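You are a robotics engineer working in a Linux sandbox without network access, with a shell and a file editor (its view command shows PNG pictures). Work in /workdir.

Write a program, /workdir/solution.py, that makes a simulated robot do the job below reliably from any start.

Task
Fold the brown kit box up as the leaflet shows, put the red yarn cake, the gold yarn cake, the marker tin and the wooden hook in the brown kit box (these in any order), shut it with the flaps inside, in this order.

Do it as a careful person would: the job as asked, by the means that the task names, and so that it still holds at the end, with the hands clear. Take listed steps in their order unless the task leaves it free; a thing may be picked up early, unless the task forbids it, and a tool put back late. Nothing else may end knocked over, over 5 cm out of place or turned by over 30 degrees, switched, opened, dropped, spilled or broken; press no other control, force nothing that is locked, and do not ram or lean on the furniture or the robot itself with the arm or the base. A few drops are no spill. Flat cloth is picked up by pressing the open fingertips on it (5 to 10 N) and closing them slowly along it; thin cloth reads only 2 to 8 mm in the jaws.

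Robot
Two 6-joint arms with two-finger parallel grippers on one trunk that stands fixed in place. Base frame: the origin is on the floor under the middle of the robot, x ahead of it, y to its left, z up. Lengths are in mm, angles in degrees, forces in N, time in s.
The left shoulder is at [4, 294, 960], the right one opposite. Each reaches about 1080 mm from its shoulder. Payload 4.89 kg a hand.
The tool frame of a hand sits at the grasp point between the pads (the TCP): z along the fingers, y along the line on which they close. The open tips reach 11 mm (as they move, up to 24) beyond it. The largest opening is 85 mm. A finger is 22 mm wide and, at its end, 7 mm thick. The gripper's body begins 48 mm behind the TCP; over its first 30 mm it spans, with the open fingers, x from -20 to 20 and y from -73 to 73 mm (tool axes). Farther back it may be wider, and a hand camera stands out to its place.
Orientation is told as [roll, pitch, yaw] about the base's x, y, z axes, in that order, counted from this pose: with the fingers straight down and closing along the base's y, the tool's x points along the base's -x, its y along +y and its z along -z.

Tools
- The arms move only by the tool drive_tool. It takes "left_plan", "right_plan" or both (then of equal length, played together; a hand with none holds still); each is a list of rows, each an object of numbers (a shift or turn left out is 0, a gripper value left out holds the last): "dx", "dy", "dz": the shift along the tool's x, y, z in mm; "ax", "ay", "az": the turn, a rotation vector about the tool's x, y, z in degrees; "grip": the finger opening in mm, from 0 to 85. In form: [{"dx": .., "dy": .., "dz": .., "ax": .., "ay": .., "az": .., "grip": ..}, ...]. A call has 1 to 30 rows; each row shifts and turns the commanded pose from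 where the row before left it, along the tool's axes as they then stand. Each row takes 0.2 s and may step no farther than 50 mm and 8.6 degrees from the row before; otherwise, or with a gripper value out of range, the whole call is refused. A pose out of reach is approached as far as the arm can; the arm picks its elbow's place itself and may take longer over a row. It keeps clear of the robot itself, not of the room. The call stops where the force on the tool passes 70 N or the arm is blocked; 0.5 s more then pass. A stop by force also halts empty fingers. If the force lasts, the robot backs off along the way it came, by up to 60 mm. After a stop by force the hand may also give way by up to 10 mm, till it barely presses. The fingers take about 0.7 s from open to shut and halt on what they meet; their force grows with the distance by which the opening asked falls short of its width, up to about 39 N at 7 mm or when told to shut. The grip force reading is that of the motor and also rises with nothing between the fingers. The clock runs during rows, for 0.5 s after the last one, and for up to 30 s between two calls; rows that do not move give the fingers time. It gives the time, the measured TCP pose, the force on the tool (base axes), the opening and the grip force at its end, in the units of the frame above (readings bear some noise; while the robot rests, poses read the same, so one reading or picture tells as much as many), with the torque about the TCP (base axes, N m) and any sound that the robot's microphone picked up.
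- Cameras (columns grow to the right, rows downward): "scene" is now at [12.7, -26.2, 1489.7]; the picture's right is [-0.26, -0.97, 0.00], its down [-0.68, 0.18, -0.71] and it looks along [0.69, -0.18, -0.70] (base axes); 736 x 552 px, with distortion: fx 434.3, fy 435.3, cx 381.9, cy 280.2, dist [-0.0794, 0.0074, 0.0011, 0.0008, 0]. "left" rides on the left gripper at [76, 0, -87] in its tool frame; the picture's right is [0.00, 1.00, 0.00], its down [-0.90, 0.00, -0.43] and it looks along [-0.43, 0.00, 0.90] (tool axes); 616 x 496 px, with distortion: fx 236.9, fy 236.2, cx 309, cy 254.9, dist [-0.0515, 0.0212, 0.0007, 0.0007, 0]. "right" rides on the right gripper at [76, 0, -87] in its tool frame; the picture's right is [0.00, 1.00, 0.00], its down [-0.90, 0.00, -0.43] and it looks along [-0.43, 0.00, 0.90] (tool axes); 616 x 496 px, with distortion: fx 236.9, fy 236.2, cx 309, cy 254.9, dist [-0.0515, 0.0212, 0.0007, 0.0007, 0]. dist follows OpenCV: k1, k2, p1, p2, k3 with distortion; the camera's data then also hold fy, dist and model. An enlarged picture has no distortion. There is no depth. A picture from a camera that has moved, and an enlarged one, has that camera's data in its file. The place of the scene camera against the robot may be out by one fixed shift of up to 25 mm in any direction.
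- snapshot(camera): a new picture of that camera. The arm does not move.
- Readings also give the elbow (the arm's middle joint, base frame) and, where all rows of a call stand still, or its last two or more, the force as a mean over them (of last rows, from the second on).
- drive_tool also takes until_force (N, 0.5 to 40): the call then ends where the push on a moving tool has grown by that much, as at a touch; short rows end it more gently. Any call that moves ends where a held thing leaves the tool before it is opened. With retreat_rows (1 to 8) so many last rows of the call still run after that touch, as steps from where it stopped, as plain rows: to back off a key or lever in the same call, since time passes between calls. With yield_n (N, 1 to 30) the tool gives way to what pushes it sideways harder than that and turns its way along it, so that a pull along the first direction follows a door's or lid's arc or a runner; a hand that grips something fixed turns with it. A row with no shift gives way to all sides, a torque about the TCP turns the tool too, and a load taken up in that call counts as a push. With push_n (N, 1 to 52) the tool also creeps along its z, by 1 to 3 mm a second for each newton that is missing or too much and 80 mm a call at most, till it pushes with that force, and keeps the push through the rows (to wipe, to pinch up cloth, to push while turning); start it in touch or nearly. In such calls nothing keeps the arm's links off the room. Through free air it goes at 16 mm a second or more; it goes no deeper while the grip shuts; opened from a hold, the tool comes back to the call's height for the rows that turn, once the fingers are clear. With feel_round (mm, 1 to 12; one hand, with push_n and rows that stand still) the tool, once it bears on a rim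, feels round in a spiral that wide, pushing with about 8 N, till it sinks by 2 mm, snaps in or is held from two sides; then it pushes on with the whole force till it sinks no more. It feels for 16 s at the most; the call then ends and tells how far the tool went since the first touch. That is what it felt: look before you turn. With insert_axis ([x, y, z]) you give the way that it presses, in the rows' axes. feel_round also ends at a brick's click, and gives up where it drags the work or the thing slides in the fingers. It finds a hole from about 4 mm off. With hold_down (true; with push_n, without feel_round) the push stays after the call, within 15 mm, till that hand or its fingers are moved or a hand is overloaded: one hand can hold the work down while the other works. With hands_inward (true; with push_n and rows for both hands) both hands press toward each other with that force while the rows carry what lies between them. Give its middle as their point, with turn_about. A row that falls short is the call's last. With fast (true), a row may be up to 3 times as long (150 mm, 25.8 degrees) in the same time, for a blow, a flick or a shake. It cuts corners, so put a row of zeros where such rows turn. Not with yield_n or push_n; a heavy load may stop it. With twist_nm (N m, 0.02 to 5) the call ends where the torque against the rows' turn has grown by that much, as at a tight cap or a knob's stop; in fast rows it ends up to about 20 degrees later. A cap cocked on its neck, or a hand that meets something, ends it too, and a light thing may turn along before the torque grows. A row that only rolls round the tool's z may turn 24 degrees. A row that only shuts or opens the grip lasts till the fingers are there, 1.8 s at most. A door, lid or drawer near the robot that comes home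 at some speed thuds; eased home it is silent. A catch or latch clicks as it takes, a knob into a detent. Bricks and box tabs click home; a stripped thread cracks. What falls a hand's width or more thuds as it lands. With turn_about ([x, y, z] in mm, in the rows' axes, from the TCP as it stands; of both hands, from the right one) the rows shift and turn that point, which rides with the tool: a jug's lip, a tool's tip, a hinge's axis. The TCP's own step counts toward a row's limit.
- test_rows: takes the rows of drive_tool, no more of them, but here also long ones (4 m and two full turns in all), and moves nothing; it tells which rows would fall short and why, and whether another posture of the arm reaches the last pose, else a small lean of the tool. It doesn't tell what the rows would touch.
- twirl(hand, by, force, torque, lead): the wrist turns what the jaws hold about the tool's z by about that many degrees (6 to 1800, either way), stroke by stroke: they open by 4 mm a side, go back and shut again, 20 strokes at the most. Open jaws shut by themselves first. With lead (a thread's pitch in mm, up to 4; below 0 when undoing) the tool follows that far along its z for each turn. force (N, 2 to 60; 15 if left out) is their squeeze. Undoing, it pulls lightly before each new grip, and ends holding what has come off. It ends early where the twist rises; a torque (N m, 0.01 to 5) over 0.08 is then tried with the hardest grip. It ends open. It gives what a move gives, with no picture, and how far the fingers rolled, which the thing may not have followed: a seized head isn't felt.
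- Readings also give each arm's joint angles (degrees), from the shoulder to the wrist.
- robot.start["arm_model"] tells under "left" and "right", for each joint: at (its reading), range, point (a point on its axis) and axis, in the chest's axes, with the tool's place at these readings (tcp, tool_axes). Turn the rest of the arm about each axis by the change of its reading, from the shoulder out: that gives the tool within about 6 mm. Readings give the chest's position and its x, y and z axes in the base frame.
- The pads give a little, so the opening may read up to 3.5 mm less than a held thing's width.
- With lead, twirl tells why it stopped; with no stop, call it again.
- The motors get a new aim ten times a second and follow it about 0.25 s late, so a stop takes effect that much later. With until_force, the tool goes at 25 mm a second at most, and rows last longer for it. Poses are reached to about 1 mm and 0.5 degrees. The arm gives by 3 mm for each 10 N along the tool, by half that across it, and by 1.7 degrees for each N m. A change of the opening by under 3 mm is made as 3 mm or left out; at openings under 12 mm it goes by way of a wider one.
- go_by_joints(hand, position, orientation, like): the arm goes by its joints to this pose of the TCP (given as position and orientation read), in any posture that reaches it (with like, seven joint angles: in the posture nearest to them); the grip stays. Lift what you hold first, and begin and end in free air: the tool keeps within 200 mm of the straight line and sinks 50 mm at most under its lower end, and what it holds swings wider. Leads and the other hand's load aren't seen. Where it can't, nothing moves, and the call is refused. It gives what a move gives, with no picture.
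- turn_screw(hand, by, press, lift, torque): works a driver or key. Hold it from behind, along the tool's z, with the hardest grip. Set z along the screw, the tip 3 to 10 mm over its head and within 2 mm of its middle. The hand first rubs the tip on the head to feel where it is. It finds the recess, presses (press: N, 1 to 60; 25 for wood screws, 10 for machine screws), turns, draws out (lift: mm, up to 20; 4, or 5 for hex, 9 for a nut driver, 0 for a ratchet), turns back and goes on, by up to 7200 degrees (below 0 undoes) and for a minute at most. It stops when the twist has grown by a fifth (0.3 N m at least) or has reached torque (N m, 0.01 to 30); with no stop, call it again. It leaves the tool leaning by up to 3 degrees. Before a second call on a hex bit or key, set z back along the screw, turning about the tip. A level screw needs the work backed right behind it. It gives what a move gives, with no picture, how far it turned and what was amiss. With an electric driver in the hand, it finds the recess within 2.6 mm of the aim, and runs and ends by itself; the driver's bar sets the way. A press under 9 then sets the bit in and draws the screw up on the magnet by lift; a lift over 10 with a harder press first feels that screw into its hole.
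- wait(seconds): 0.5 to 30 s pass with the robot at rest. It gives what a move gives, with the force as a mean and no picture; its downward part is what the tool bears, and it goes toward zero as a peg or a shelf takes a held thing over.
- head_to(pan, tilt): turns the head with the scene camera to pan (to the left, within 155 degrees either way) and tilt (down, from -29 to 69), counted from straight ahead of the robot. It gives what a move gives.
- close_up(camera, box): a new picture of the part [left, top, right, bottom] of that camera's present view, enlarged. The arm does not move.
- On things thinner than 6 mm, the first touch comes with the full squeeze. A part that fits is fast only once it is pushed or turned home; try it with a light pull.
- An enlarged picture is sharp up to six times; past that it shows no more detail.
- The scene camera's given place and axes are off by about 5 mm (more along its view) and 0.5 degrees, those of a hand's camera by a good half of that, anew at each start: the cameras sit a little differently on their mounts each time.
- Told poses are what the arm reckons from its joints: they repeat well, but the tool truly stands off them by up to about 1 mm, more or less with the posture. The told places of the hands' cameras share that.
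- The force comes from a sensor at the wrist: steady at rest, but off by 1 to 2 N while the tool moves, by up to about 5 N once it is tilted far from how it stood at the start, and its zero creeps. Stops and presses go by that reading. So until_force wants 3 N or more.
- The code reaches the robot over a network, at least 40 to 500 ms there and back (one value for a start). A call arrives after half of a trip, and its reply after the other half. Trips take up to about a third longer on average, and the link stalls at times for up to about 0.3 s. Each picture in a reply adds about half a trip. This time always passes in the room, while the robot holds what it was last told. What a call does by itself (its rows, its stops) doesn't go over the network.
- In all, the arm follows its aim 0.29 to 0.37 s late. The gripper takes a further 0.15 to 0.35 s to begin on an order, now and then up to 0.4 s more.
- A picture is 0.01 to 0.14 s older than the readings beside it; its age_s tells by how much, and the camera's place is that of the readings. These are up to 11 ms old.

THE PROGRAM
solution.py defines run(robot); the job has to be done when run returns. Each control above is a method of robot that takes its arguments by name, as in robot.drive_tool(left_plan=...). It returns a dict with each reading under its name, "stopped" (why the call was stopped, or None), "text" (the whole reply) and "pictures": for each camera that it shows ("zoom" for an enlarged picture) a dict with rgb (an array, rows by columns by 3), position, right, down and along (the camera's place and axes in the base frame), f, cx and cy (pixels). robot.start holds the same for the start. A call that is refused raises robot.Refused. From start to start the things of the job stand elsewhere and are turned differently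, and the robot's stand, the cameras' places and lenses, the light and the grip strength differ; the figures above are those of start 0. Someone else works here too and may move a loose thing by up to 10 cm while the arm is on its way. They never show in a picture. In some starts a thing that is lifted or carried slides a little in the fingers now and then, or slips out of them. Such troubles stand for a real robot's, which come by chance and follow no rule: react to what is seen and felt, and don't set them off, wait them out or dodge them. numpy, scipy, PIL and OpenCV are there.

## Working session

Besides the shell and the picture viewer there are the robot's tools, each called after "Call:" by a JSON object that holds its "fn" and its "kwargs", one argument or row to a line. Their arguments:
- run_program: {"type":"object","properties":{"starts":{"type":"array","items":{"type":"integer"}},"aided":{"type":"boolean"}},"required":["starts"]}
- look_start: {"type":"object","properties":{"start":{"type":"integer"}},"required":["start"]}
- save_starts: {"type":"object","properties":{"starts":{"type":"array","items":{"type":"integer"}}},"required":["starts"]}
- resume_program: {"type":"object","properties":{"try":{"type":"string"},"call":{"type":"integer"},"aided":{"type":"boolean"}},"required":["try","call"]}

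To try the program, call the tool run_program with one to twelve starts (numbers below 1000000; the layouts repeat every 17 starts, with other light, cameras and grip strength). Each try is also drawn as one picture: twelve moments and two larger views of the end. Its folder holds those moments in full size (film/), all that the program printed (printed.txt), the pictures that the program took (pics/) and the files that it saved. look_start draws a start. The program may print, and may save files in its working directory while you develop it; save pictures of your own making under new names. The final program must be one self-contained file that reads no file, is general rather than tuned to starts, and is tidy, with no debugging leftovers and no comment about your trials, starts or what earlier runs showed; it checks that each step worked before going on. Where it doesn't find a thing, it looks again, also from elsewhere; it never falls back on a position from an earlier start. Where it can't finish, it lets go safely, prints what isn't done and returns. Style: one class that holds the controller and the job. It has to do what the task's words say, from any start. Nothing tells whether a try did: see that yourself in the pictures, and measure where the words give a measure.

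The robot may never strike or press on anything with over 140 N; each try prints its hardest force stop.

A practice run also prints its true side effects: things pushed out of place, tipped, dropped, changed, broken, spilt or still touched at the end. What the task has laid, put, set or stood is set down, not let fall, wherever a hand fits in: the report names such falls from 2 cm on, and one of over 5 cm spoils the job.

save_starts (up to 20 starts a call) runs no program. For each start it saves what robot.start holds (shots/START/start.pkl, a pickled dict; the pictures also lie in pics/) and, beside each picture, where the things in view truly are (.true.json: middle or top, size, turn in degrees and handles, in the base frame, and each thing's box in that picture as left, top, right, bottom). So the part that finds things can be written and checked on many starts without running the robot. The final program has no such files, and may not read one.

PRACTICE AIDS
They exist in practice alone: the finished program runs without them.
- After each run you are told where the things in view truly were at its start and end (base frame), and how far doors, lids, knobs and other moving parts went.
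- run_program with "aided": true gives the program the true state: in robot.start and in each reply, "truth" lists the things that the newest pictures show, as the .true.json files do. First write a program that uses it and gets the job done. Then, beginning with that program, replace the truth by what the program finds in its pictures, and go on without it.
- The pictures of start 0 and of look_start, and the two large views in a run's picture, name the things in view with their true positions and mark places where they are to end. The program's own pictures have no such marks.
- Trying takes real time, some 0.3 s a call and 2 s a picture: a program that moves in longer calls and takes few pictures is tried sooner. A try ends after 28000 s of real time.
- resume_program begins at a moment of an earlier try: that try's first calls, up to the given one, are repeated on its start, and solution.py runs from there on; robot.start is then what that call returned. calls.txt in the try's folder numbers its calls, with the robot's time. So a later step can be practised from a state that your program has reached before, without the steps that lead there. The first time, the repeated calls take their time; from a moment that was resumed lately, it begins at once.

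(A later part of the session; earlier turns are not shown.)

```bash
cd /workdir && cat mk && wc -l src/*.py && cat src/a_head.py src/b_motion.py
```

```text
#!/usr/bin/env python3
"""mk [final] | mk [run-number first-step] [--last step] [--extra file]"""
import sys,glob,base64,pickle,py_compile
a=sys.argv[1:]; opt={}
while len(a)>1 and a[-2].startswith('--'): opt[a[-2][2:]]=a[-1]; a=a[:-2]
s=''.join(open(p).read() for p in sorted(glob.glob('/workdir/src/*.py')))
if a!=['final']:
    st=first=None
    if a:
        r,_,st=a[0].partition('_'); d=glob.glob(f'/workdir/runs/{int(r):03d}_start{st or "*"}')[0]; first=a[1]; raw=open(f'{d}/state_{first}.pkl','rb').read()
        st=base64.b64encode(raw).decode(); print(d.split('/')[-1],'call',pickle.loads(raw)['n'])
    s+=open('/workdir/dev/harness.py').read()+f'STATE={st!r}\nFIRST={first!r}\nLAST={opt.get("last")!r}\n'
    if 'extra' in opt: s+=open('/workdir/dev/'+opt['extra']).read()
open('/workdir/solution.py','w').write(s); py_compile.compile('/workdir/solution.py',doraise=True)
  141 src/a_head.py
  161 src/b_motion.py
  222 src/c_vision.py
  338 src/d_fold.py
  252 src/e_pack.py
   50 src/f_shut.py
   55 src/z_job.py
 1219 total
"""Folds the kit box, packs the crochet kit into it and shuts it.

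Lengths are in mm, angles in degrees and forces in N. Most poses are given in the box frame: its
origin is on the table under the middle of the box's floor, u runs across the blank away from the
robot, v runs along the blank towards the lid, and z is up.
"""
import math
from collections import namedtuple
from contextlib import suppress
from functools import partial

import cv2
import numpy as np
from scipy.spatial.transform import Rotation

HANDS = ('left', 'right')
U, V, Z = np.eye(3)
SIDES = {'near': -1, 'far': 1}
CARD = 3.0
WALL = 54.0
TABLE_THICKNESS = 32.0
PAD_WIDTH, PAD_DEPTH = 22.0, 6.5
GIVE = 0.4
RESTING = {'left': (400, 480, 1000), 'right': (330, -560, 1000)}
RIGHT_ARM_BASE, UPRIGHT_REACH = (60, -420), 870

# tint: log(red/green) and log(blue/green), less the table's. length: of the part that is gripped.
# hold: the fingertips' height over its foot. slot: where it goes in the box. smooth: it slides on card.
Item = namedtuple('Item', 'tint length width height hold slot smooth')
ITEMS = {
    'wooden hook': Item((0.40, -0.31), 85, 16, 16, 2.5, (0, 47), True),
    'red yarn cake': Item((1.82, 0.19), 47, 47, 32, 12, (-56, -6), False),
    'gold yarn cake': Item((0.29, -0.76), 47, 47, 32, 12, (56, -6), False),
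    'marker tin': Item((-0.65, -0.10), 42, 42, 19, 4, (0, -6), True),
}
HOOK_SHANK = 52
# foot: the point under a thing's middle. grasp: under where it is gripped. heading: None if it is round.
Sighting = namedtuple('Sighting', 'view foot grasp heading')
OTHER_TINTS = {'table': (0, 0), 'card': (0.46, -0.60), 'shaded card': (0.58, -0.85)}

# The angles at which the creases come to rest.
FRONT_RAISED = {'front wall': 38}
FRONT_SPRUNG = {'front wall': 52, 'wall top': 40, 'inner wall': 65}
FRONT_LOCKED = {'front wall': 90, 'wall top': 90, 'inner wall': 90, 'near side': 90, 'far side': 90}
LID_RAISED = {'back wall': 43, 'lid': 4}
LID_SHUT = {'back wall': 88, 'lid': 92, 'flap': 88}
LID_AJAR = [{'back wall': back, 'lid': lid, 'flap': flap}
            for back, lid, flap in ((87, 86, 85), (84, 80, 75), (70, 68, 62), (53, 57, 62), (45, 30, 62))]
TRIES = 6


def vec(*values):
    return np.array(values, float)


def turn(axis, degrees):
    return Rotation.from_rotvec(np.asarray(axis, float) * math.radians(degrees)).as_matrix()


def cos_sin(degrees):
    return math.cos(math.radians(degrees)), math.sin(math.radians(degrees))


def attitude(yaw=0, lean=0, towards=V):
    """Tool axes with the fingers down, rolled by yaw, and the wrist leant towards a direction."""
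    return turn(np.cross(Z, towards), lean) @ turn(Z, yaw) @ np.diag([-1.0, 1.0, -1.0])


def fingertip(opening=0, x=0, y=0):
    """A point level with the fingertips, in the tool frame."""
    return vec(x, y, np.interp(opening, (0, 20, 40, 60, 85), (24, 23.5, 21.5, 18, 11)))


def fill(mask, cells, value):
    """Sets a mask within the hull of some (row, column) places."""
    cv2.fillConvexPoly(mask, cv2.convexHull(np.round(cells[:, ::-1]).astype(np.int32)), value)


def disc(size):
    return cv2.getStructuringElement(cv2.MORPH_ELLIPSE, (size | 1,) * 2)


def blank_panels():
    """name: (parent, a point of the crease, the way out from it, convex outline), lying flat."""
    def band(start, end, start_half, end_half):
        return [(-start_half, start), (start_half, start), (end_half, end), (-end_half, end)]

    def mirrored(outline, su, sv=1):
        return [(su * u, sv * v) for u, v in outline]

    side = [(96.5, -75), (148, -75), (148, 75), (96.5, 75)]
    ear = [(99, 75), (146.5, 75), (146.5, 113), (137, 133), (99, 133)]
    tab = [(34, -184.2), (70, -184.2), (68, -187.3), (36, -187.3)]
    wing = [(92, 134), (101, 136), (109, 141.5), (119, 152), (128, 166), (136.5, 182),
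            (136.5, 249), (92, 265)]
    panels = {
        'floor': (None, (0, 0), V, band(-76.5, 76.5, 96.5, 96.5)),
        'front wall': ('floor', (0, -76.5), -V, band(-76.5, -127.5, 97, 97)),
        'wall top': ('front wall', (0, -127.5), -V, band(-127.5, -134.5, 94.5, 94.5)),
        'inner wall': ('wall top', (0, -134.5), -V, band(-134.5, -184.2, 94.5, 92)),
        'back wall': ('floor', (0, 76.5), V, band(76.5, 127.5, 97, 97)),
        'lid': ('back wall', (0, 127.5), V, band(127.5, 270.5, 92.5, 92.5)),
        'flap': ('lid', (0, 270.5), V, band(270.5, 314, 88, 77)),
    }
    for name, su in SIDES.items():
        panels[f'{name} side'] = ('floor', (su * 96.5, 0), su * U, mirrored(side, su))
        panels[f'{name} wing'] = ('lid', (su * 92, 215), su * U, mirrored(wing, su))
        panels[f'{name} tab'] = ('inner wall', (0, -184.2), -V, mirrored(tab, su))
        for end, sv in (('front', -1), ('back', 1)):
            panels[f'{name} {end} ear'] = (f'{name} side', (0, sv * 73.3), sv * V,
                                           mirrored(ear, su, sv))
    return panels


PANELS = blank_panels()


class Setback(Exception):
    """A step could not be done."""


class KitPacker:
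    def __init__(self, robot):
        self.robot = robot
        self.reading = robot.start
        self.aim = {hand: self.measured(hand) for hand in HANDS}
        self.opening = {hand: self.width(hand) for hand in HANDS}
        self.pinning = set()
        self.place = np.zeros(3)
        self.folds = {}
        self.guesses = []
        self.table_z = 740.0
        self.table_corner = None
        self.camera_fix = {camera: np.zeros(6) for camera in ('scene',) + HANDS}
        self.table_tint = {camera: np.zeros(2) for camera in self.camera_fix}
        self.overview = None
        self.sounds = ''
        self.held_width = 0
        self.lifted = set()
        self.retries = 0

    # ---------------------------------------------------------------- arms

    def call(self, control, **arguments):
        reply = getattr(self.robot, control)(**arguments)
        if 'left_position' in reply:
            self.reading = reply
        self.sounds += str(reply.get('heard') or '')
        return reply

    def measured(self, hand):
        tilt = Rotation.from_euler('xyz', self.reading[f'{hand}_orientation'], degrees=True)
        return vec(*self.reading[f'{hand}_position']), tilt.as_matrix() @ attitude()

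    def width(self, hand):
        return float(np.clip(self.reading[f'{hand}_grip_width'], 0, 85))

    def force(self, hand):
        """The force on a tool, in the box frame."""
        return vec(*self.reading[f'{hand}_contact_force']) @ self.frame

    def steady_force(self, hand, seconds):
        self.call('wait', seconds=seconds)
        return self.force(hand)

    def where(self, hand, point):
        """Where a point of the tool is, in the box frame."""
        position, axes = self.measured(hand)
        return self.to_box(position + axes @ point)

    def pose(self, at, axes, point=None, opening=0):
        """The TCP pose that puts a point of the tool (else its tip) at a point of the box frame."""
        axes = self.frame @ axes
        return self.to_base(at) - axes @ (fingertip(opening) if point is None else point), axes, opening

    def shifted(self, hand, shift):
        position, axes = self.aim[hand]
        return position + self.frame @ shift, axes, self.opening[hand]

    def plan(self, ways, step, swing):
        """Cuts the hands' ways into equally many poses that are no more than a row apart."""
        poses, last = {hand: [] for hand in ways}, dict(self.aim)
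        for goals in zip(*ways.values()):
            legs = {hand: (goal[0] - last[hand][0], Rotation.from_matrix(last[hand][1].T @ goal[1]).as_rotvec(True))
                    for hand, goal in zip(ways, goals)}
            count = math.ceil(max(max(np.linalg.norm(shift) / step, np.linalg.norm(spin) / swing, 0.5)
                                  for shift, spin in legs.values()) - 1e-6)
            for hand, goal in zip(ways, goals):
                (position, axes), (shift, spin) = last[hand][:2], legs[hand]
                poses[hand] += [(position + shift * k / count, axes @ turn(spin, k / count), goal[2])
                                for k in range(1, count + 1)]
                last[hand] = goal
        return poses

    def rows(self, hand, poses):
        rows = []
        for position, axes, opening in poses:
            last_position, last_axes = self.aim[hand]
            spin = Rotation.from_matrix(last_axes.T @ axes).as_rotvec(True)
            row = dict(zip(('dx', 'dy', 'dz', 'ax', 'ay', 'az'),
                           map(float, (*(position - last_position) @ last_axes, *spin))))
            if opening != self.opening[hand]:
                row['grip'] = float(opening)
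            self.aim[hand], self.opening[hand] = (position, axes), opening
            rows.append(row)
        return rows

    def drive(self, ways, step=30, swing=7, **options):
        """Moves the hands through their poses together. Returns why it stopped early, if it did."""
        self.pinning -= set(ways)
        poses = self.plan(ways, step, swing)
        for first in range(0, len(next(iter(poses.values()))), 30):
            openings = dict(self.opening)
            plans = {f'{hand}_plan': self.rows(hand, poses[hand][first:first + 30]) for hand in ways}
            stopped = self.call('drive_tool', **plans, **options)['stopped']
            if stopped:
                self.aim.update({hand: self.measured(hand) for hand in HANDS if hand not in self.pinning})
                self.opening.update({hand: self.width(hand) for hand in ways if self.opening[hand] != openings[hand]})
                if 'as much as was asked' in stopped:
                    return 'touch'
                if 'left the tool' in stopped:
                    return 'slip'
                raise Setback(f'an arm was stopped ({stopped})')
            if 'push_n' in options:
                for hand in ways:
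                    position, axes = self.measured(hand)
                    self.aim[hand] = position - GIVE * self.frame @ self.force(hand), axes
        return None

    def move(self, hand, *poses, **options):
        return self.drive({hand: poses}, **options)

    def follow(self, hand, *poses, **options):
        """Goes through poses while the box is between some fingers. That counts as a grip, and the
        robot halts whenever one of them comes off the card; such halts mean nothing here."""
        for pose in poses:
            for _ in range(4):
                if self.move(hand, pose, **options) != 'slip':
                    break

    def grip(self, hand, opening):
        self.move(hand, *[(*self.aim[hand], opening)] * 2)

    def push(self, hand, way, force, shifts, **options):
        """Keeps pushing along a direction of the box frame while the hand makes the shifts."""
        axis = (self.frame @ way) @ self.aim[hand][1]
        poses = [self.shifted(hand, shift) for shift in np.cumsum(shifts, 0)]
        self.move(hand, *poses, push_n=force, insert_axis=[float(x) for x in axis], **options)

    def settle(self, hand, pose):
        """Goes to a pose in free air and takes out what the arm misses it by."""
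        self.move(hand, pose, pose)
        self.aim[hand] = self.measured(hand)
        if np.linalg.norm(self.aim[hand][0] - pose[0]) > 12:
            raise Setback(f'the {hand} arm cannot reach a pose')
        self.move(hand, pose)

    def over(self, hand, pose, height):
        """The way to above a pose, with the TCP at least so high over the table."""
        start = (*self.aim[hand], self.opening[hand])
        way = [(position + Z * max(self.table_z + height - position[2], 0), axes, opening)
               for position, axes, opening in (start, pose)]
        if start[1][:, 0] @ pose[1][:, 0] < -0.4:
            way.insert(1, ((way[0][0] + way[1][0]) / 2, self.frame @ attitude(), pose[2]))
        return way

    def approach(self, hand, pose, height=115):
        self.move(hand, *self.over(hand, pose, height))
        self.settle(hand, pose)

    def at_rest(self, hand):
        return np.linalg.norm(self.aim[hand][0] - RESTING[hand]) < 20

    def rest(self, *hands):
        """Takes hands out of the way and out of the scene camera's view."""
        for hand in hands:
            if not self.at_rest(hand):
                self.move(hand, *self.over(hand, (vec(*RESTING[hand]), attitude(), 0), 170), step=45, swing=8)
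                self.aim[hand] = self.measured(hand)

    def withdraw(self, hand):
        """Takes a hand off the box and to rest. The left one keeps behind the lid, which may spring open."""
        behind_lid = hand == 'left' and 'back wall' in self.folds
        shifts = (vec(0, 4, 4), vec(0, 20, 35), vec(0, 170, 70)) if behind_lid else (30 * Z,)
        self.follow(hand, *[self.shifted(hand, shift) for shift in shifts])
        self.rest(hand)

    def touch_down(self, hand, at, axes, point=None, opening=0, doubt=7):
        """Lowers a point of the tool onto a surface expected at a point. Returns its true height."""
        self.approach(hand, self.pose(at + doubt * Z, axes, point, opening))
        if self.move(hand, self.pose(at - doubt * Z, axes, point, opening), step=2.5, until_force=3) != 'touch':
            raise Setback('a finger found nothing to touch')
        return self.where(hand, fingertip(opening) if point is None else point)[2]

    def pin(self, hand, at, axes, force, point):
        """Holds the card down on the table until this hand is moved again."""
        height = self.touch_down(hand, at, axes, point)
        against_sag = -U * force / 36
        self.push(hand, -Z, force, [0 * U] * 3 + [against_sag] * 3 + [0 * U], hold_down=True)
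        if self.where(hand, point)[2] < height - 10:
            raise Setback('a finger slid off the box')
        self.pinning.add(hand)
```

```bash
cd /workdir && cat src/c_vision.py
```

```text
    # ---------------------------------------------------------------- cameras

    def picture(self, camera, box=None):
        if box is None:
            return self.as_view(camera, self.call('snapshot', camera=camera)['pictures'][camera])
        return self.as_view(camera, self.call('close_up', camera=camera, box=box)['pictures']['zoom'])

    @staticmethod
    def as_view(camera, shot):
        """A picture as log colour ratios, which shade hardly changes, with its camera's data."""
        logs = np.log(cv2.GaussianBlur(shot['rgb'].astype(np.float32), (0, 0), 0.7) + 4)
        return {'camera': camera, 'light': logs[..., 1].copy(), 'tints': logs[..., ::2] - logs[..., 1:2],
                'warmth': logs[..., 0] - logs[..., 2],
                'position': np.asarray(shot['position'], float),
                'axes': np.column_stack([shot['right'], shot['down'], shot['along']]),
                'focal': vec(shot['f'], shot.get('fy', shot['f'])),
                'centre': vec(shot['cx'], shot['cy']), 'dist': shot.get('dist', np.zeros(5))}

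    def close_up(self, points, margin):
        """The scene camera's enlarged view of some points of the base frame."""
        rows, columns = self.overview['warmth'].shape
        size = vec(columns, rows)
        seen = self.pixels(self.overview, self.rays(self.overview, points))
        low, high = seen.min(0) - margin, seen.max(0) + margin
        half = size / 2 * np.clip(((high - low) / size).max(), 1 / 6, 1)
        middle = np.clip((low + high) / 2, half, size - half)
        return self.picture('scene', [round(x) for x in (*(middle - half), *(middle + half))])

    def camera_pose(self, view):
        fix = self.camera_fix[view['camera']]
        return view['position'] + view['axes'] @ fix[:3], view['axes'] @ turn(fix[3:], 1)

    def rays(self, view, points):
        position, axes = self.camera_pose(view)
        local = (points - position) @ axes
        return local[..., :2] / np.maximum(local[..., 2:], 1)

    @staticmethod
    def pixels(view, rays):
        k1, k2, p1, p2 = view['dist'][:4]
        a, b = rays[..., 0], rays[..., 1]
        r2 = a * a + b * b
        radial = 1 + k1 * r2 + k2 * r2 * r2
        bent = np.stack([a * radial + 2 * p1 * a * b + p2 * (r2 + 2 * a * a),
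                         b * radial + p1 * (r2 + 2 * b * b) + 2 * p2 * a * b], -1)
        return view['centre'] + view['focal'] * bent

    def sample(self, view, layer, rays):
        """Values of a picture's layer along a grid of rays; NaN outside the picture."""
        at = self.pixels(view, rays).astype(np.float32)
        return cv2.remap(view[layer], at, None, cv2.INTER_LINEAR, borderValue=(np.nan,) * 3)

    def cast(self, view, points, height=0.0):
        """Where points of the base frame seem to lie on a level plane, in x and y."""
        eye = self.camera_pose(view)[0]
        return (eye + (points - eye) * (eye[2] - self.table_z - height) / (eye[2] - points[:, 2:]))[:, :2]

    def plan_view(self, view, layer, low, high, pitch, height=0.0):
        """The picture laid on a level plane, rows along x and columns along y, and its points."""
        x, y = np.meshgrid(*(np.arange(a, b, pitch) for a, b in zip(low, high)), indexing='ij')
        points = np.stack([x, y, np.full_like(x, self.table_z + height, float)], -1)
        return self.sample(view, layer, self.rays(view, points)), points

    # ---------------------------------------------------------------- the box in the pictures

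    @property
    def frame(self):
        return turn(Z, self.place[2])

    def to_base(self, points):
        return np.asarray(points, float) @ self.frame.T + vec(*self.place[:2], self.table_z)

    def to_box(self, points):
        return (points - vec(*self.place[:2], self.table_z)) @ self.frame

    def shape(self, **changed):
        """The corners of each panel in the box frame, folded as the box is believed to be."""
        folds = {**self.folds, **changed}
        placed, corners = {None: (np.eye(3), np.zeros(3))}, {}
        for name, (parent, crease, out, outline) in PANELS.items():
            pivot = vec(*crease, CARD / 2)
            fold = turn(np.cross(out, Z), folds.get(name, 0))
            axes, shift = placed[parent]
            placed[name] = axes @ fold, axes @ (pivot - fold @ pivot) + shift
            flat = np.array([(u, v, z) for z in (0, CARD) for u, v in outline])
            corners[name] = flat @ placed[name][0].T + placed[name][1]
        return corners

    def outline(self, view):
        """Points along the box's silhouette, with their outward normals in the picture."""
        hulls, points, normals = [], [], []
        for corners in self.shape().values():
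            rays = self.rays(view, self.to_base(corners))
            order = cv2.convexHull(rays.astype(np.float32), returnPoints=False).ravel()
            along = rays[np.roll(order, -1)] - rays[order]
            out = along[:, ::-1] * (1, -1) / np.linalg.norm(along, axis=1, keepdims=True)
            hulls.append((out, (out * rays[order]).sum(1)))
            for a, b, normal in zip(corners[order], corners[np.roll(order, -1)], out):
                count = int(np.linalg.norm(b - a) / 4)
                points += [a + (b - a) * k / count for k in range(1, count)]
                normals += [normal] * max(count - 1, 0)
        points, normals = np.array(points), np.array(normals)
        world = self.to_base(points)
        depths = np.linalg.norm(world - view['position'], axis=1)
        rays = self.rays(view, world)
        clear = np.ones(len(points), bool)
        for gap in (0.2, 4):
            beside = rays + normals * (gap / depths)[:, None]
            for out, level in hulls:
                clear &= (beside @ out.T > level).any(1)
        return points[clear], normals[clear], depths[clear]

    def find_edges(self, view, reach):
        """Where the card ends, near each point of the silhouette, and what share of them was found."""
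        points, normals, depths = self.outline(view)
        rays = self.rays(view, self.to_base(points))
        pixel = 1 / view['focal'][0]
        half = math.ceil(2 * reach / depths.min() / pixel) + 5
        offsets = np.arange(-half, half + 1) * pixel / 2
        profiles = self.sample(view, 'warmth', rays[:, None] + offsets[:, None] * normals[:, None])
        weights = vec(1, 2, 2, 1, 0, -1, -2, -2, -1) / 6
        drops = np.nan_to_num(np.lib.stride_tricks.sliding_window_view(profiles, 9, 1) @ weights)
        best = drops.argmax(1)
        rows = np.arange(len(best))
        before, peak, after = (drops[rows, np.clip(best + k, 0, drops.shape[1] - 1)] for k in (-1, 0, 1))
        found = (peak > 0.09) & (peak > before) & (peak > after)
        shift = offsets[best + 4] + (after - before) / np.maximum(2 * peak - before - after, 1e-6) * pixel / 4
        levels = (rays * normals).sum(1) + shift
        return points[found], normals[found], depths[found], levels[found], len(points)

    def fit(self, views, reaches, cameras=()):
        """Shifts the box, and the named cameras, until its silhouette lies on the edges in the
        views. Returns the share of the silhouette that then agrees with them."""
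        spreads = [np.repeat((15, 0.5) if name == 'scene' else (3, 0.3), 3) for name in cameras]
        stiffness = np.concatenate([np.zeros(3)] + [1 / spread ** 2 for spread in spreads])
        values = np.concatenate([self.place] + [self.camera_fix[name] for name in cameras])

        def misfit(trial):
            self.place = trial[:3].copy()
            for k, name in enumerate(cameras):
                self.camera_fix[name] = trial[3 + 6 * k:9 + 6 * k].copy()
            return np.concatenate([((self.rays(view, self.to_base(points)) * normals).sum(1) - levels) * depths
                                   for view, (points, normals, depths, levels, _) in zip(views, edges)])

        for reach in reaches:
            edges = [self.find_edges(view, reach) for view in views]
            slopes = np.column_stack([(misfit(values + step) - misfit(values - step)) / 0.02
                                      for step in 0.01 * np.eye(len(values))])
            for scale in (reach, reach / 2, reach / 4, reach / 6, reach / 6):
                errors = misfit(values)
                weighted = slopes.T / (1 + (errors / scale) ** 2) ** 2
                values = values - np.linalg.solve(weighted @ slopes + np.diag(stiffness + 1e-3),
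                                                  weighted @ errors + stiffness * values)
            errors = misfit(values)
        return (np.abs(errors) < 1.5).sum() / sum(edge[4] for edge in edges)

    def search(self, view, yaws):
        """Puts the box where its silhouette best parts warm card from the cooler table."""
        pitch, half = 5, 75
        warmth, points = self.plan_view(view, 'warmth', (100, -1000), (1500, 850), pitch)
        warmth = np.nan_to_num(warmth, nan=float(np.nanmedian(warmth)))
        middle, shape, best = self.to_base(0 * U), self.shape(), -np.inf
        for yaw in yaws:
            mask = np.zeros((2 * half + 1,) * 2, np.uint8)
            for corners in shape.values():
                fill(mask, (self.cast(view, middle + corners @ turn(Z, yaw).T) - middle[:2]) / pitch + half, 1)
            inner = mask - cv2.erode(mask, None, iterations=4)
            outer = cv2.dilate(mask, None, iterations=4) - mask
            template = (inner / inner.sum() - outer / outer.sum()).astype(np.float32)
            _, score, _, (column, row) = cv2.minMaxLoc(cv2.matchTemplate(warmth, template, cv2.TM_CCORR))
            if score > best:
                best, self.place = score, vec(*points[row + half, column + half, :2], yaw)

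    def box_view(self):
        corners = [panel for guess in [{}] + self.guesses for panel in self.shape(**guess).values()]
        return self.close_up(self.to_base(np.vstack(corners)), 10)

    def locate(self):
        """Measures where the box is now, and sees which of the guessed folds it has, if any.
        Searches the whole table if it is not where it was. Returns the share of the fit."""
        self.rest(*(hand for hand in HANDS if hand not in self.pinning and not (hand == 'right' and self.held_width)))
        known, expected, fits = self.folds, self.place, []
        for searching in (False, True):
            view = self.picture('scene') if searching else self.box_view()
            for guess in [{}] + self.guesses:
                self.folds, self.place = {**known, **guess}, expected
                if searching:
                    self.search(view, expected[2] + np.arange(-48, 49, 4))
                    share = self.fit([self.box_view()], (20, 10, 5, 3))
                else:
                    share = self.fit([view], (12, 6, 3))
                fits.append((share, self.folds, self.place))
            share, self.folds, self.place = max(fits, key=lambda fit: fit[0])
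            if share > 0.4 and (searching or np.linalg.norm(self.place - expected) < 10):
                self.guesses = []
                return share
        self.folds, self.place = known, expected
        raise Setback('the box cannot be seen clearly')

    def find_table_corner(self, view):
        """The x of the table's front edge and the y of its left edge: the straight lines round the
        flat box along which the colour turns most from warm to cool. None if either is unclear."""
        pitch, (x, y) = 2, self.place[:2]
        warmth, points = self.plan_view(view, 'warmth', (x - 420, y - 450), (x + 300, y + 700), pitch)
        card = np.zeros(warmth.shape, np.uint8)
        for corners in self.shape().values():
            fill(card, (self.to_base(corners) - points[0, 0])[:, :2] / pitch, 1)
        warmth[cv2.dilate(card, None, iterations=6) > 0] = np.nan

        def edge(strip, places):
            steps = np.nan_to_num(np.clip(strip[:-4] - strip[4:], -0.3, 0.3)).mean(1)
            steps = np.convolve(steps, np.ones(3) / 3, 'same')
            return places[steps.argmax() + 2] if steps.max() > 0.06 else None

        xs, ys = points[:, 0, 0], points[0, :, 1]
        skirt = edge(warmth[xs < x][:, ys < y + 300], xs[xs < x])
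        if skirt is None:
            return None
        left = edge(-warmth[(xs > skirt + 30) & (xs < skirt + 400)].T[ys > y], ys[ys > y])
        eye = self.camera_pose(view)[0]
        return None if left is None else vec(skirt + (skirt - eye[0]) * TABLE_THICKNESS / (eye[2] - self.table_z), left)
```

```bash
cd /workdir && cat src/d_fold.py
```

```text
    # ---------------------------------------------------------------- laying the blank ready

    def find_blank(self):
        self.rest(*HANDS)
        for pan, tilt in ((-8, 46), (10, 46), (-28, 46)):
            self.call('head_to', pan=pan, tilt=tilt)
            self.call('wait', seconds=0.5)
            self.overview = self.picture('scene')
            self.camera_fix['scene'] = np.zeros(6)
            self.search(self.overview, range(-180, 180, 4))
            if self.fit([self.overview], (20, 10, 5), ['scene']) > 0.6:
                self.fit([self.box_view()], (12, 6, 3), ['scene'])
                self.table_corner = self.find_table_corner(self.overview)
                if self.table_corner is not None:
                    return
        raise Setback("the flat box and the table's corner were not found")

    def square_up(self, slack=(12, 10, 4)):
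        """Has the box lie at the table's corner, where both arms reach round it and the near
        side, the near wing and the end of the lid stand out over the edge."""
        goal = vec(*(self.table_corner + (118, -243)), 0)
        for _ in range(6):
            self.locate()
            if (np.abs(goal - self.place) < slack).all() or 'back wall' in self.folds:
                return
            self.slide_blank(goal)
            slack = (5, 5, 1.5)
        raise Setback('the box could not be slid into place')

    def slide_blank(self, goal):
        """Drags the blank with a fingertip on each end. Only the one with the longer way presses
        hard, since a pressed panel is slow to turn."""
        spots = {'left': vec(0, 190, CARD), 'right': vec(0, -15 if 'front wall' in self.folds else -150, CARD)}
        self.rest(*HANDS)
        heights = [self.touch_down(hand, spots[hand], attitude(), doubt=12) for hand in HANDS]
        self.table_z += np.mean(heights) - CARD
        start, pressed = self.place, {hand: self.where(hand, fingertip()) for hand in HANDS}
        with_slip = goal - start + np.clip((goal - start) / 2, (-5, -5, -1), (5, 5, 1))
        leader = max(HANDS, key=lambda hand: np.linalg.norm(
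            (turn(Z, goal[2]) - self.frame) @ spots[hand] + (goal - start) * (1, 1, 0)))
        ways = {hand: [] for hand in HANDS}
        for share in (0, 0, 0, 0.2, 0.4, 0.6, 0.8, 1, 1):
            self.place = start + with_slip * (share, min(2 * share, 1), share)
            for hand in HANDS:
                ways[hand].append(self.pose(pressed[hand] - Z * (10 if hand == leader else 2.5), attitude()))
        self.drive(ways, step=12, swing=2)
        self.drive({hand: [self.shifted(hand, rise * Z) for rise in (13, 50)] for hand in HANDS})
        self.place = goal

    def calibrate(self):
        """Ties the cameras to the arms. Each hand's camera looks at the blank from several sides,
        so that its own mounting error drops out."""
        self.locate()
        views = [self.box_view()]
        for hand, stations in (('left', ((220, -90, 230), (20, -90, 180), (60, 0, 260), (60, 90, 230))),
                               ('right', ((-110, 0, 150), (-30, 0, 260), (-80, 90, 200), (-30, -60, 200)))):
            for v, yaw, height in stations:
                self.move(hand, *self.over(hand, self.pose((0, v, height), attitude(yaw), opening=85), 160))
                self.call('wait', seconds=0.5)
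                views.append(self.picture(hand))
            self.rest(hand)
        place, fixes = self.place, dict(self.camera_fix)
        corner = self.rays(self.overview, vec(*self.table_corner, self.table_z))
        self.fit(views[1:], (30, 15, 8), HANDS)
        if self.fit(views, (30, 15, 6, 3), list(fixes)) < 0.45:
            self.place, self.camera_fix = place, fixes
            raise Setback('the cameras do not agree on where the flat box is')
        eye, axes = self.camera_pose(self.overview)
        self.table_corner, = self.cast(self.overview, np.array([eye + axes @ vec(*corner, 1)]))

    # ---------------------------------------------------------------- folding

    @staticmethod
    def hinge(name):
        """A panel's crease point, the way out from it and the panel's length."""
        _, crease, out, outline = PANELS[name]
        return vec(*crease, CARD / 2), out, max((np.array(outline) - crease) @ out[:2])

    def break_crease(self, name, yaw, force, overhanging):
        """Presses a fingertip against the edge of a flat panel and draws it up by friction, far
        enough that it stays raised. Returns whether the panel came along."""
        hand = 'left'
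        crease, out, length = self.hinge(name)
        axes = attitude(yaw, 6, -out)
        edge = fingertip(x=-PAD_WIDTH / 2 * np.sign(axes[:, 0] @ out))

        def at(reach, rise):
            return self.pose(crease + reach * out + rise * Z, axes, edge)

        if overhanging:
            self.approach(hand, at(length + 7, 5))
            level = -4
        else:
            level = self.touch_down(hand, (crease + (length + 7) * out) * (1, 1, 0), axes, edge) - 0.7
        self.move(hand, at(length + 7, level - crease[2]), at(length + 2, level - crease[2]))
        self.push(hand, -out, force, [0 * Z] * 5)
        slack = (self.where(hand, edge) - crease) @ out - length
        rises = np.linspace(0, length / 2, math.ceil(length / 5) + 1)
        self.push(hand, -out, force, [rises[1] * Z + back * out for back in np.diff(np.sqrt(length ** 2 - rises ** 2))])
        position, aimed = self.aim[hand]
        arm = self.to_box(position + aimed @ edge) - crease - slack * out
        radius, angle = math.hypot(arm @ out, arm[2]), math.degrees(math.atan2(arm[2], arm @ out))

        def on_arc(degrees, reach):
            c, s = cos_sin(degrees)
            return at(slack + reach * c, reach * s)

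        self.move(hand, *[on_arc(degrees, radius) for degrees in np.linspace(angle, 65, 6)[1:]])
        pressed = self.force(hand)
        self.move(hand, on_arc(55, radius), on_arc(45, radius), on_arc(40, length + 15), on_arc(52, length + 30))
        return (pressed - self.force(hand)) @ out > 2

    def bend(self, hand, name, start, end, seconds, yaw=0, lean=0, along=0):
        """Pushes a raised panel over from behind and holds it there, so that its crease sets.
        Returns whether the panel pushed back."""
        crease, out, length = self.hinge(name)
        axes = attitude(yaw, lean, -out)
        edge = fingertip(x=-PAD_WIDTH / 2 * np.sign(axes[:, 0] @ out))

        def at(degrees, away=0):
            c, s = cos_sin(degrees)
            if degrees <= 96:
                reach, rise = length * c + 1.5 * s + 12 * math.tan(math.radians(lean)), length * s - 12
            else:
                reach, rise = (length - 12) * c + 1.5 * s, (length - 12) * s - 1.5 * c
            return self.pose(crease + along * V + (reach + away) * out + max(rise, 1.5) * Z, axes, edge)

        angles = [*range(start, min(end, 95), 13), *np.linspace(min(end, 100), end, math.ceil(max(end - 100, 0) / 11) + 1)]
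        self.approach(hand, at(start, 6))
        self.move(hand, *map(at, angles))
        pressed = self.steady_force(hand, seconds)
        self.move(hand, *[at(degrees) for degrees in angles[-2::-1] if degrees > 50], at(50))
        return np.linalg.norm(pressed - self.steady_force(hand, 0.5)) > 1.5

    def fold_up(self, name, end, seconds, stays_at, yaw=0, force=15, overhanging=False):
        if name in self.folds:
            return
        self.locate()
        if not (self.break_crease(name, yaw, force, overhanging) and self.bend('left', name, 20, end, seconds, yaw)):
            raise Setback(f'the {name} did not come up')
        self.folds[name] = stays_at

    def fold_ear(self, hand, side, end):
        """Sweeps an ear round with a fingertip near its foot, well past square, then feels for
        its top edge where that should now be."""
        name, su, sv = f'{side} {end} ear', SIDES[side], 1 if end == 'back' else -1
        if name in self.folds:
            return
        corners = np.array([(i * x, j * y, 0) for x, y in ((11, 6.5), (7.5, 13)) for i in (-1, 1) for j in (-1, 1)])

        def at(angle, height=12):
            c, s = cos_sin(angle)
            along, behind = vec(-su * s, sv * c, 0), vec(su * c, sv * s, 0)
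            tip = vec(su * 96.5, sv * 73.3, height) + 46 * along + (CARD / 2 + max(corners @ behind)) * behind
            return self.pose(tip, attitude())

        self.approach(hand, at(-22))
        self.move(hand, *map(at, np.linspace(-10, 165, 14)))
        self.call('wait', seconds=2)
        self.move(hand, *map(at, np.linspace(150, 70, 7), np.linspace(12, 36, 7)))
        self.touch_down(hand, vec(su * 72, sv * 73.3, WALL - 1), attitude())
        self.folds[name] = 90

    def pin_with_right(self, v, force):
        self.pin('right', vec(0, v, CARD), attitude(90, 35, -V), force, fingertip(x=PAD_WIDTH / 2))

    def pin_with_left(self):
        if 'left' not in self.pinning:
            self.rest(*HANDS)
            self.pin('left', vec(0, 40, CARD), attitude(0, 40, V), 35, fingertip(y=PAD_DEPTH))
            self.locate()

    def fold_sides(self):
        self.square_up()
        self.pin_with_right(-45, 35)
        for side in SIDES:
            self.fold_up(f'{side} side', 146, 4, 83, overhanging=side == 'near')

    def fold_back_ears(self):
        self.locate()
        if 'right' not in self.pinning:
            self.pin_with_right(-45, 35)
        for side in SIDES:
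            self.fold_ear('left', side, 'back')

    def fold_front_ears(self):
        self.pin_with_left()
        for side in SIDES:
            self.fold_ear('right', side, 'front')
        for side in reversed(SIDES):
            self.bend('right', f'{side} side', 40, 93, 0.5, lean=10 * (side == 'far'), along=-45)

    def raise_front(self):
        """Walks two fingertips up the long front panel's edge, then pushes it upright.

        One finger lifts the edge as far as friction lets it; the other then takes over from lower
        down, where it has the panel's underside before it."""
        hand, opening, length = 'right', 40, 107.7
        first, second = (fingertip(opening, -PAD_WIDTH / 2, y * (opening / 2 + PAD_DEPTH)) for y in (1, -1))
        axes = turn(Z, -6) @ attitude(90, 4, V)
        end = vec(-first[1], -76.5 - length, 0)

        def aimed(point):
            return self.to_box(self.aim[hand][0] + self.aim[hand][1] @ point)

        level = self.touch_down(hand, end - 7 * V, axes, first, opening) - 0.7
        self.guesses = [FRONT_RAISED]
        self.move(hand, *[self.pose(end - gap * V + level * Z, axes, first, opening) for gap in (7, 2)])
        self.push(hand, V, 9, [0 * Z] * 4)
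        self.push(hand, V, 9, [2.5 * Z + 0.12 * k * V for k in range(8)])
        pivot, axes = aimed(first), turn(V, 15) @ axes
        self.move(hand, self.pose(pivot, axes, first, opening), swing=3)
        square = self.pose(pivot, turn(Z, 6) @ axes, first, opening)
        axes = turn(Z, 12) @ axes
        self.move(hand, square, self.pose(self.to_box(square[0] + square[1] @ second), axes, second, opening), swing=2)
        for k in range(5):
            self.push(hand, V, 5.5, [3 * Z + (0.9 + 0.5 * k) * V] * 4)
        u, v, z = self.where(hand, second)
        if not 92 < math.hypot(v + 76.5, z) < 112:
            raise Setback('the front wall did not come up')
        self.move(hand, *[self.pose((u, -78 - length * c, length * s - 11.5), axes, second, opening)
                          for c, s in map(cos_sin, (60, 75, 88))], step=10)
        self.move(hand, self.pose((0, -150, 110), axes, opening=opening))
        self.folds.update(FRONT_RAISED)

    def at_front(self, v, z, opening=0, lean=0, point=None):
        """The right hand's pose across the front wall, off the middle to leave the left hand room."""
        return self.pose((-20, v, z), attitude(0, lean, -V), point, opening)

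    def roll_front(self):
        """Stands the front wall up and rolls the inner wall over the ears with one finger, until
        the other can drop behind the front wall."""
        def under(degrees, lean):
            c, s = cos_sin(degrees)
            return self.at_front(-78 - 107.7 * c, 107.7 * s, 0, lean, vec(0, 2 * PAD_DEPTH, 6))

        def rolled(degrees, opening=0):
            c, s = cos_sin(degrees)
            return self.at_front(-83 - opening / 2 + 44 * s - 1.5 * c, 52.5 + 44 * c + 1.5 * s, opening)

        self.approach('right', under(18, 30))
        self.move('right', *map(under, range(30, 91, 10), (30, 30, 28, 22, 15, 7, 0)), step=12)
        self.move('right', *map(rolled, (10, 20, 35, 50, 65, 80)), step=4)
        for opening in (14, 27, 40):
            self.move('right', *[rolled(80, opening)] * 3)
        self.move('right', rolled(90, 40), step=3)

    def catch_roll(self):
        """Stands up a rolled front wall that has sprung open, and gets it between the fingers."""
        poses = [self.at_front(v, z, 40, lean, fingertip(40, y=-20))
                 for v, z, lean in ((-130, 30, 45), (-100, 36, 42), (-79, 42, 35), (-79, 42, 0))]
        self.approach('right', poses[0])
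        self.move('right', *poses[1:], step=6, swing=4)

    def pinch_walls(self):
        """Draws the inner wall down and against the ears, first at half height, then at its foot."""
        self.follow('right', self.at_front(-59, 22, 40), step=3)
        for v, z, opening in ((-62.5, 22, 32), (-66.5, 22, 24), (-69.5, 22, 18), (-72, 22, 13), (-66, 22, 28),
                              (-66, 9, 28), (-69, 9, 18), (-70, 9, 12), (-72, 9, 0), (-71.5, 9, 14)):
            self.move('right', *[self.at_front(v, z, opening)] * 3)
            if self.where('right', fingertip(opening))[2] > z + 10:
                raise Setback('the inner wall did not roll over')
        self.folds.update(FRONT_SPRUNG)

    def press_tabs(self):
        """Presses the rolled wall down while its foot is pinched, until the tabs click home."""
        edge = fingertip(y=PAD_DEPTH)
        self.guesses = [FRONT_LOCKED]
        self.pin('left', vec(78, -71, WALL + 2), attitude(0, 45, V), 25, edge)
        for force in (35, 45, 50):
            self.grip('right', 0)
            self.push('left', -Z, force, [0 * Z] * 5, hold_down=True)
            self.grip('right', 14)
            if 'click' in self.sounds and self.where('left', edge)[2] < WALL + 2:
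                self.grip('right', 30)
                return
        raise Setback('the tabs did not go into their slots')

    def lock_front(self):
        self.square_up()
        if self.folds.get('inner wall') == FRONT_LOCKED['inner wall']:
            return
        self.pin_with_left()
        if 'front wall' not in self.folds:
            self.raise_front()
        if 'inner wall' in self.folds:
            self.catch_roll()
        else:
            self.roll_front()
        self.sounds = ''
        self.pinch_walls()
        self.press_tabs()
        self.rest(*HANDS)
        self.locate()
        if self.folds.get('inner wall') != FRONT_LOCKED['inner wall']:
            raise Setback('the front wall did not stay up')

    def crease_lid(self):
        """The wings are set square, so that they will pass the side walls. The flap is left
        springy: it holds the lid shut by pressing on the front wall from inside."""
        self.square_up()
        self.pin_with_right(160, 35)
        self.fold_up('flap', 112, 2, 62, yaw=-90, force=17, overhanging=True)
        for side in SIDES:
            self.fold_up(f'{side} wing', 175, 3, 96, overhanging=side == 'near')

    @staticmethod
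    def on_lid(back, lid, reach, off=CARD / 2):
        """A point outside the lid, so far from its crease, for given folds of back wall and lid."""
        wall, top = (vec(0, *cos_sin(degrees)) for degrees in (back, back + lid))
        return vec(0, 76.5, CARD / 2) + 51 * wall + reach * top + off * np.cross(top, U)

    def raise_lid(self):
        """Takes the lid from under its overhanging end and stands the back wall up."""
        edge = fingertip(x=-PAD_WIDTH / 2)

        def at(back, lid, reach, lean):
            return self.pose(self.on_lid(back, lid, reach), attitude(-90, lean), edge)

        self.rest(*HANDS)
        self.square_up()
        if 'back wall' in self.folds:
            return
        self.pin('right', vec(0, -20, CARD), attitude(90, 30, -V), 20, fingertip(x=PAD_WIDTH / 2))
        self.locate()
        self.guesses = [LID_RAISED]
        self.approach('left', self.pose((0, 315, -12), attitude(-90, 60), edge))
        self.move('left', self.pose((0, 256, -12), attitude(-90, 60), edge), step=15)
        way_up = ((0, 0, 128, 60), (5, 3, 128, 60), (12, 8, 126, 60), (20, 12, 124, 57), (30, 15, 120, 52),
                  (45, 15, 115, 45), (60, 15, 112, 38), (75, 15, 110, 30), (90, 18, 110, 25))
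        self.move('left', *[at(*stage) for stage in way_up], step=14)
        self.call('wait', seconds=3)
        way_back = (80, 12, 110, 25), (65, 8, 110, 30), (50, 5, 110, 35), (35, 0, 110, 40)
        self.move('left', *[at(*stage) for stage in way_back], self.pose((0, 320, 80), attitude(-90, 40), edge), step=15)
        self.rest(*HANDS)
        self.locate()
        if 'back wall' not in self.folds:
            raise Setback('the back wall did not stay up')
```

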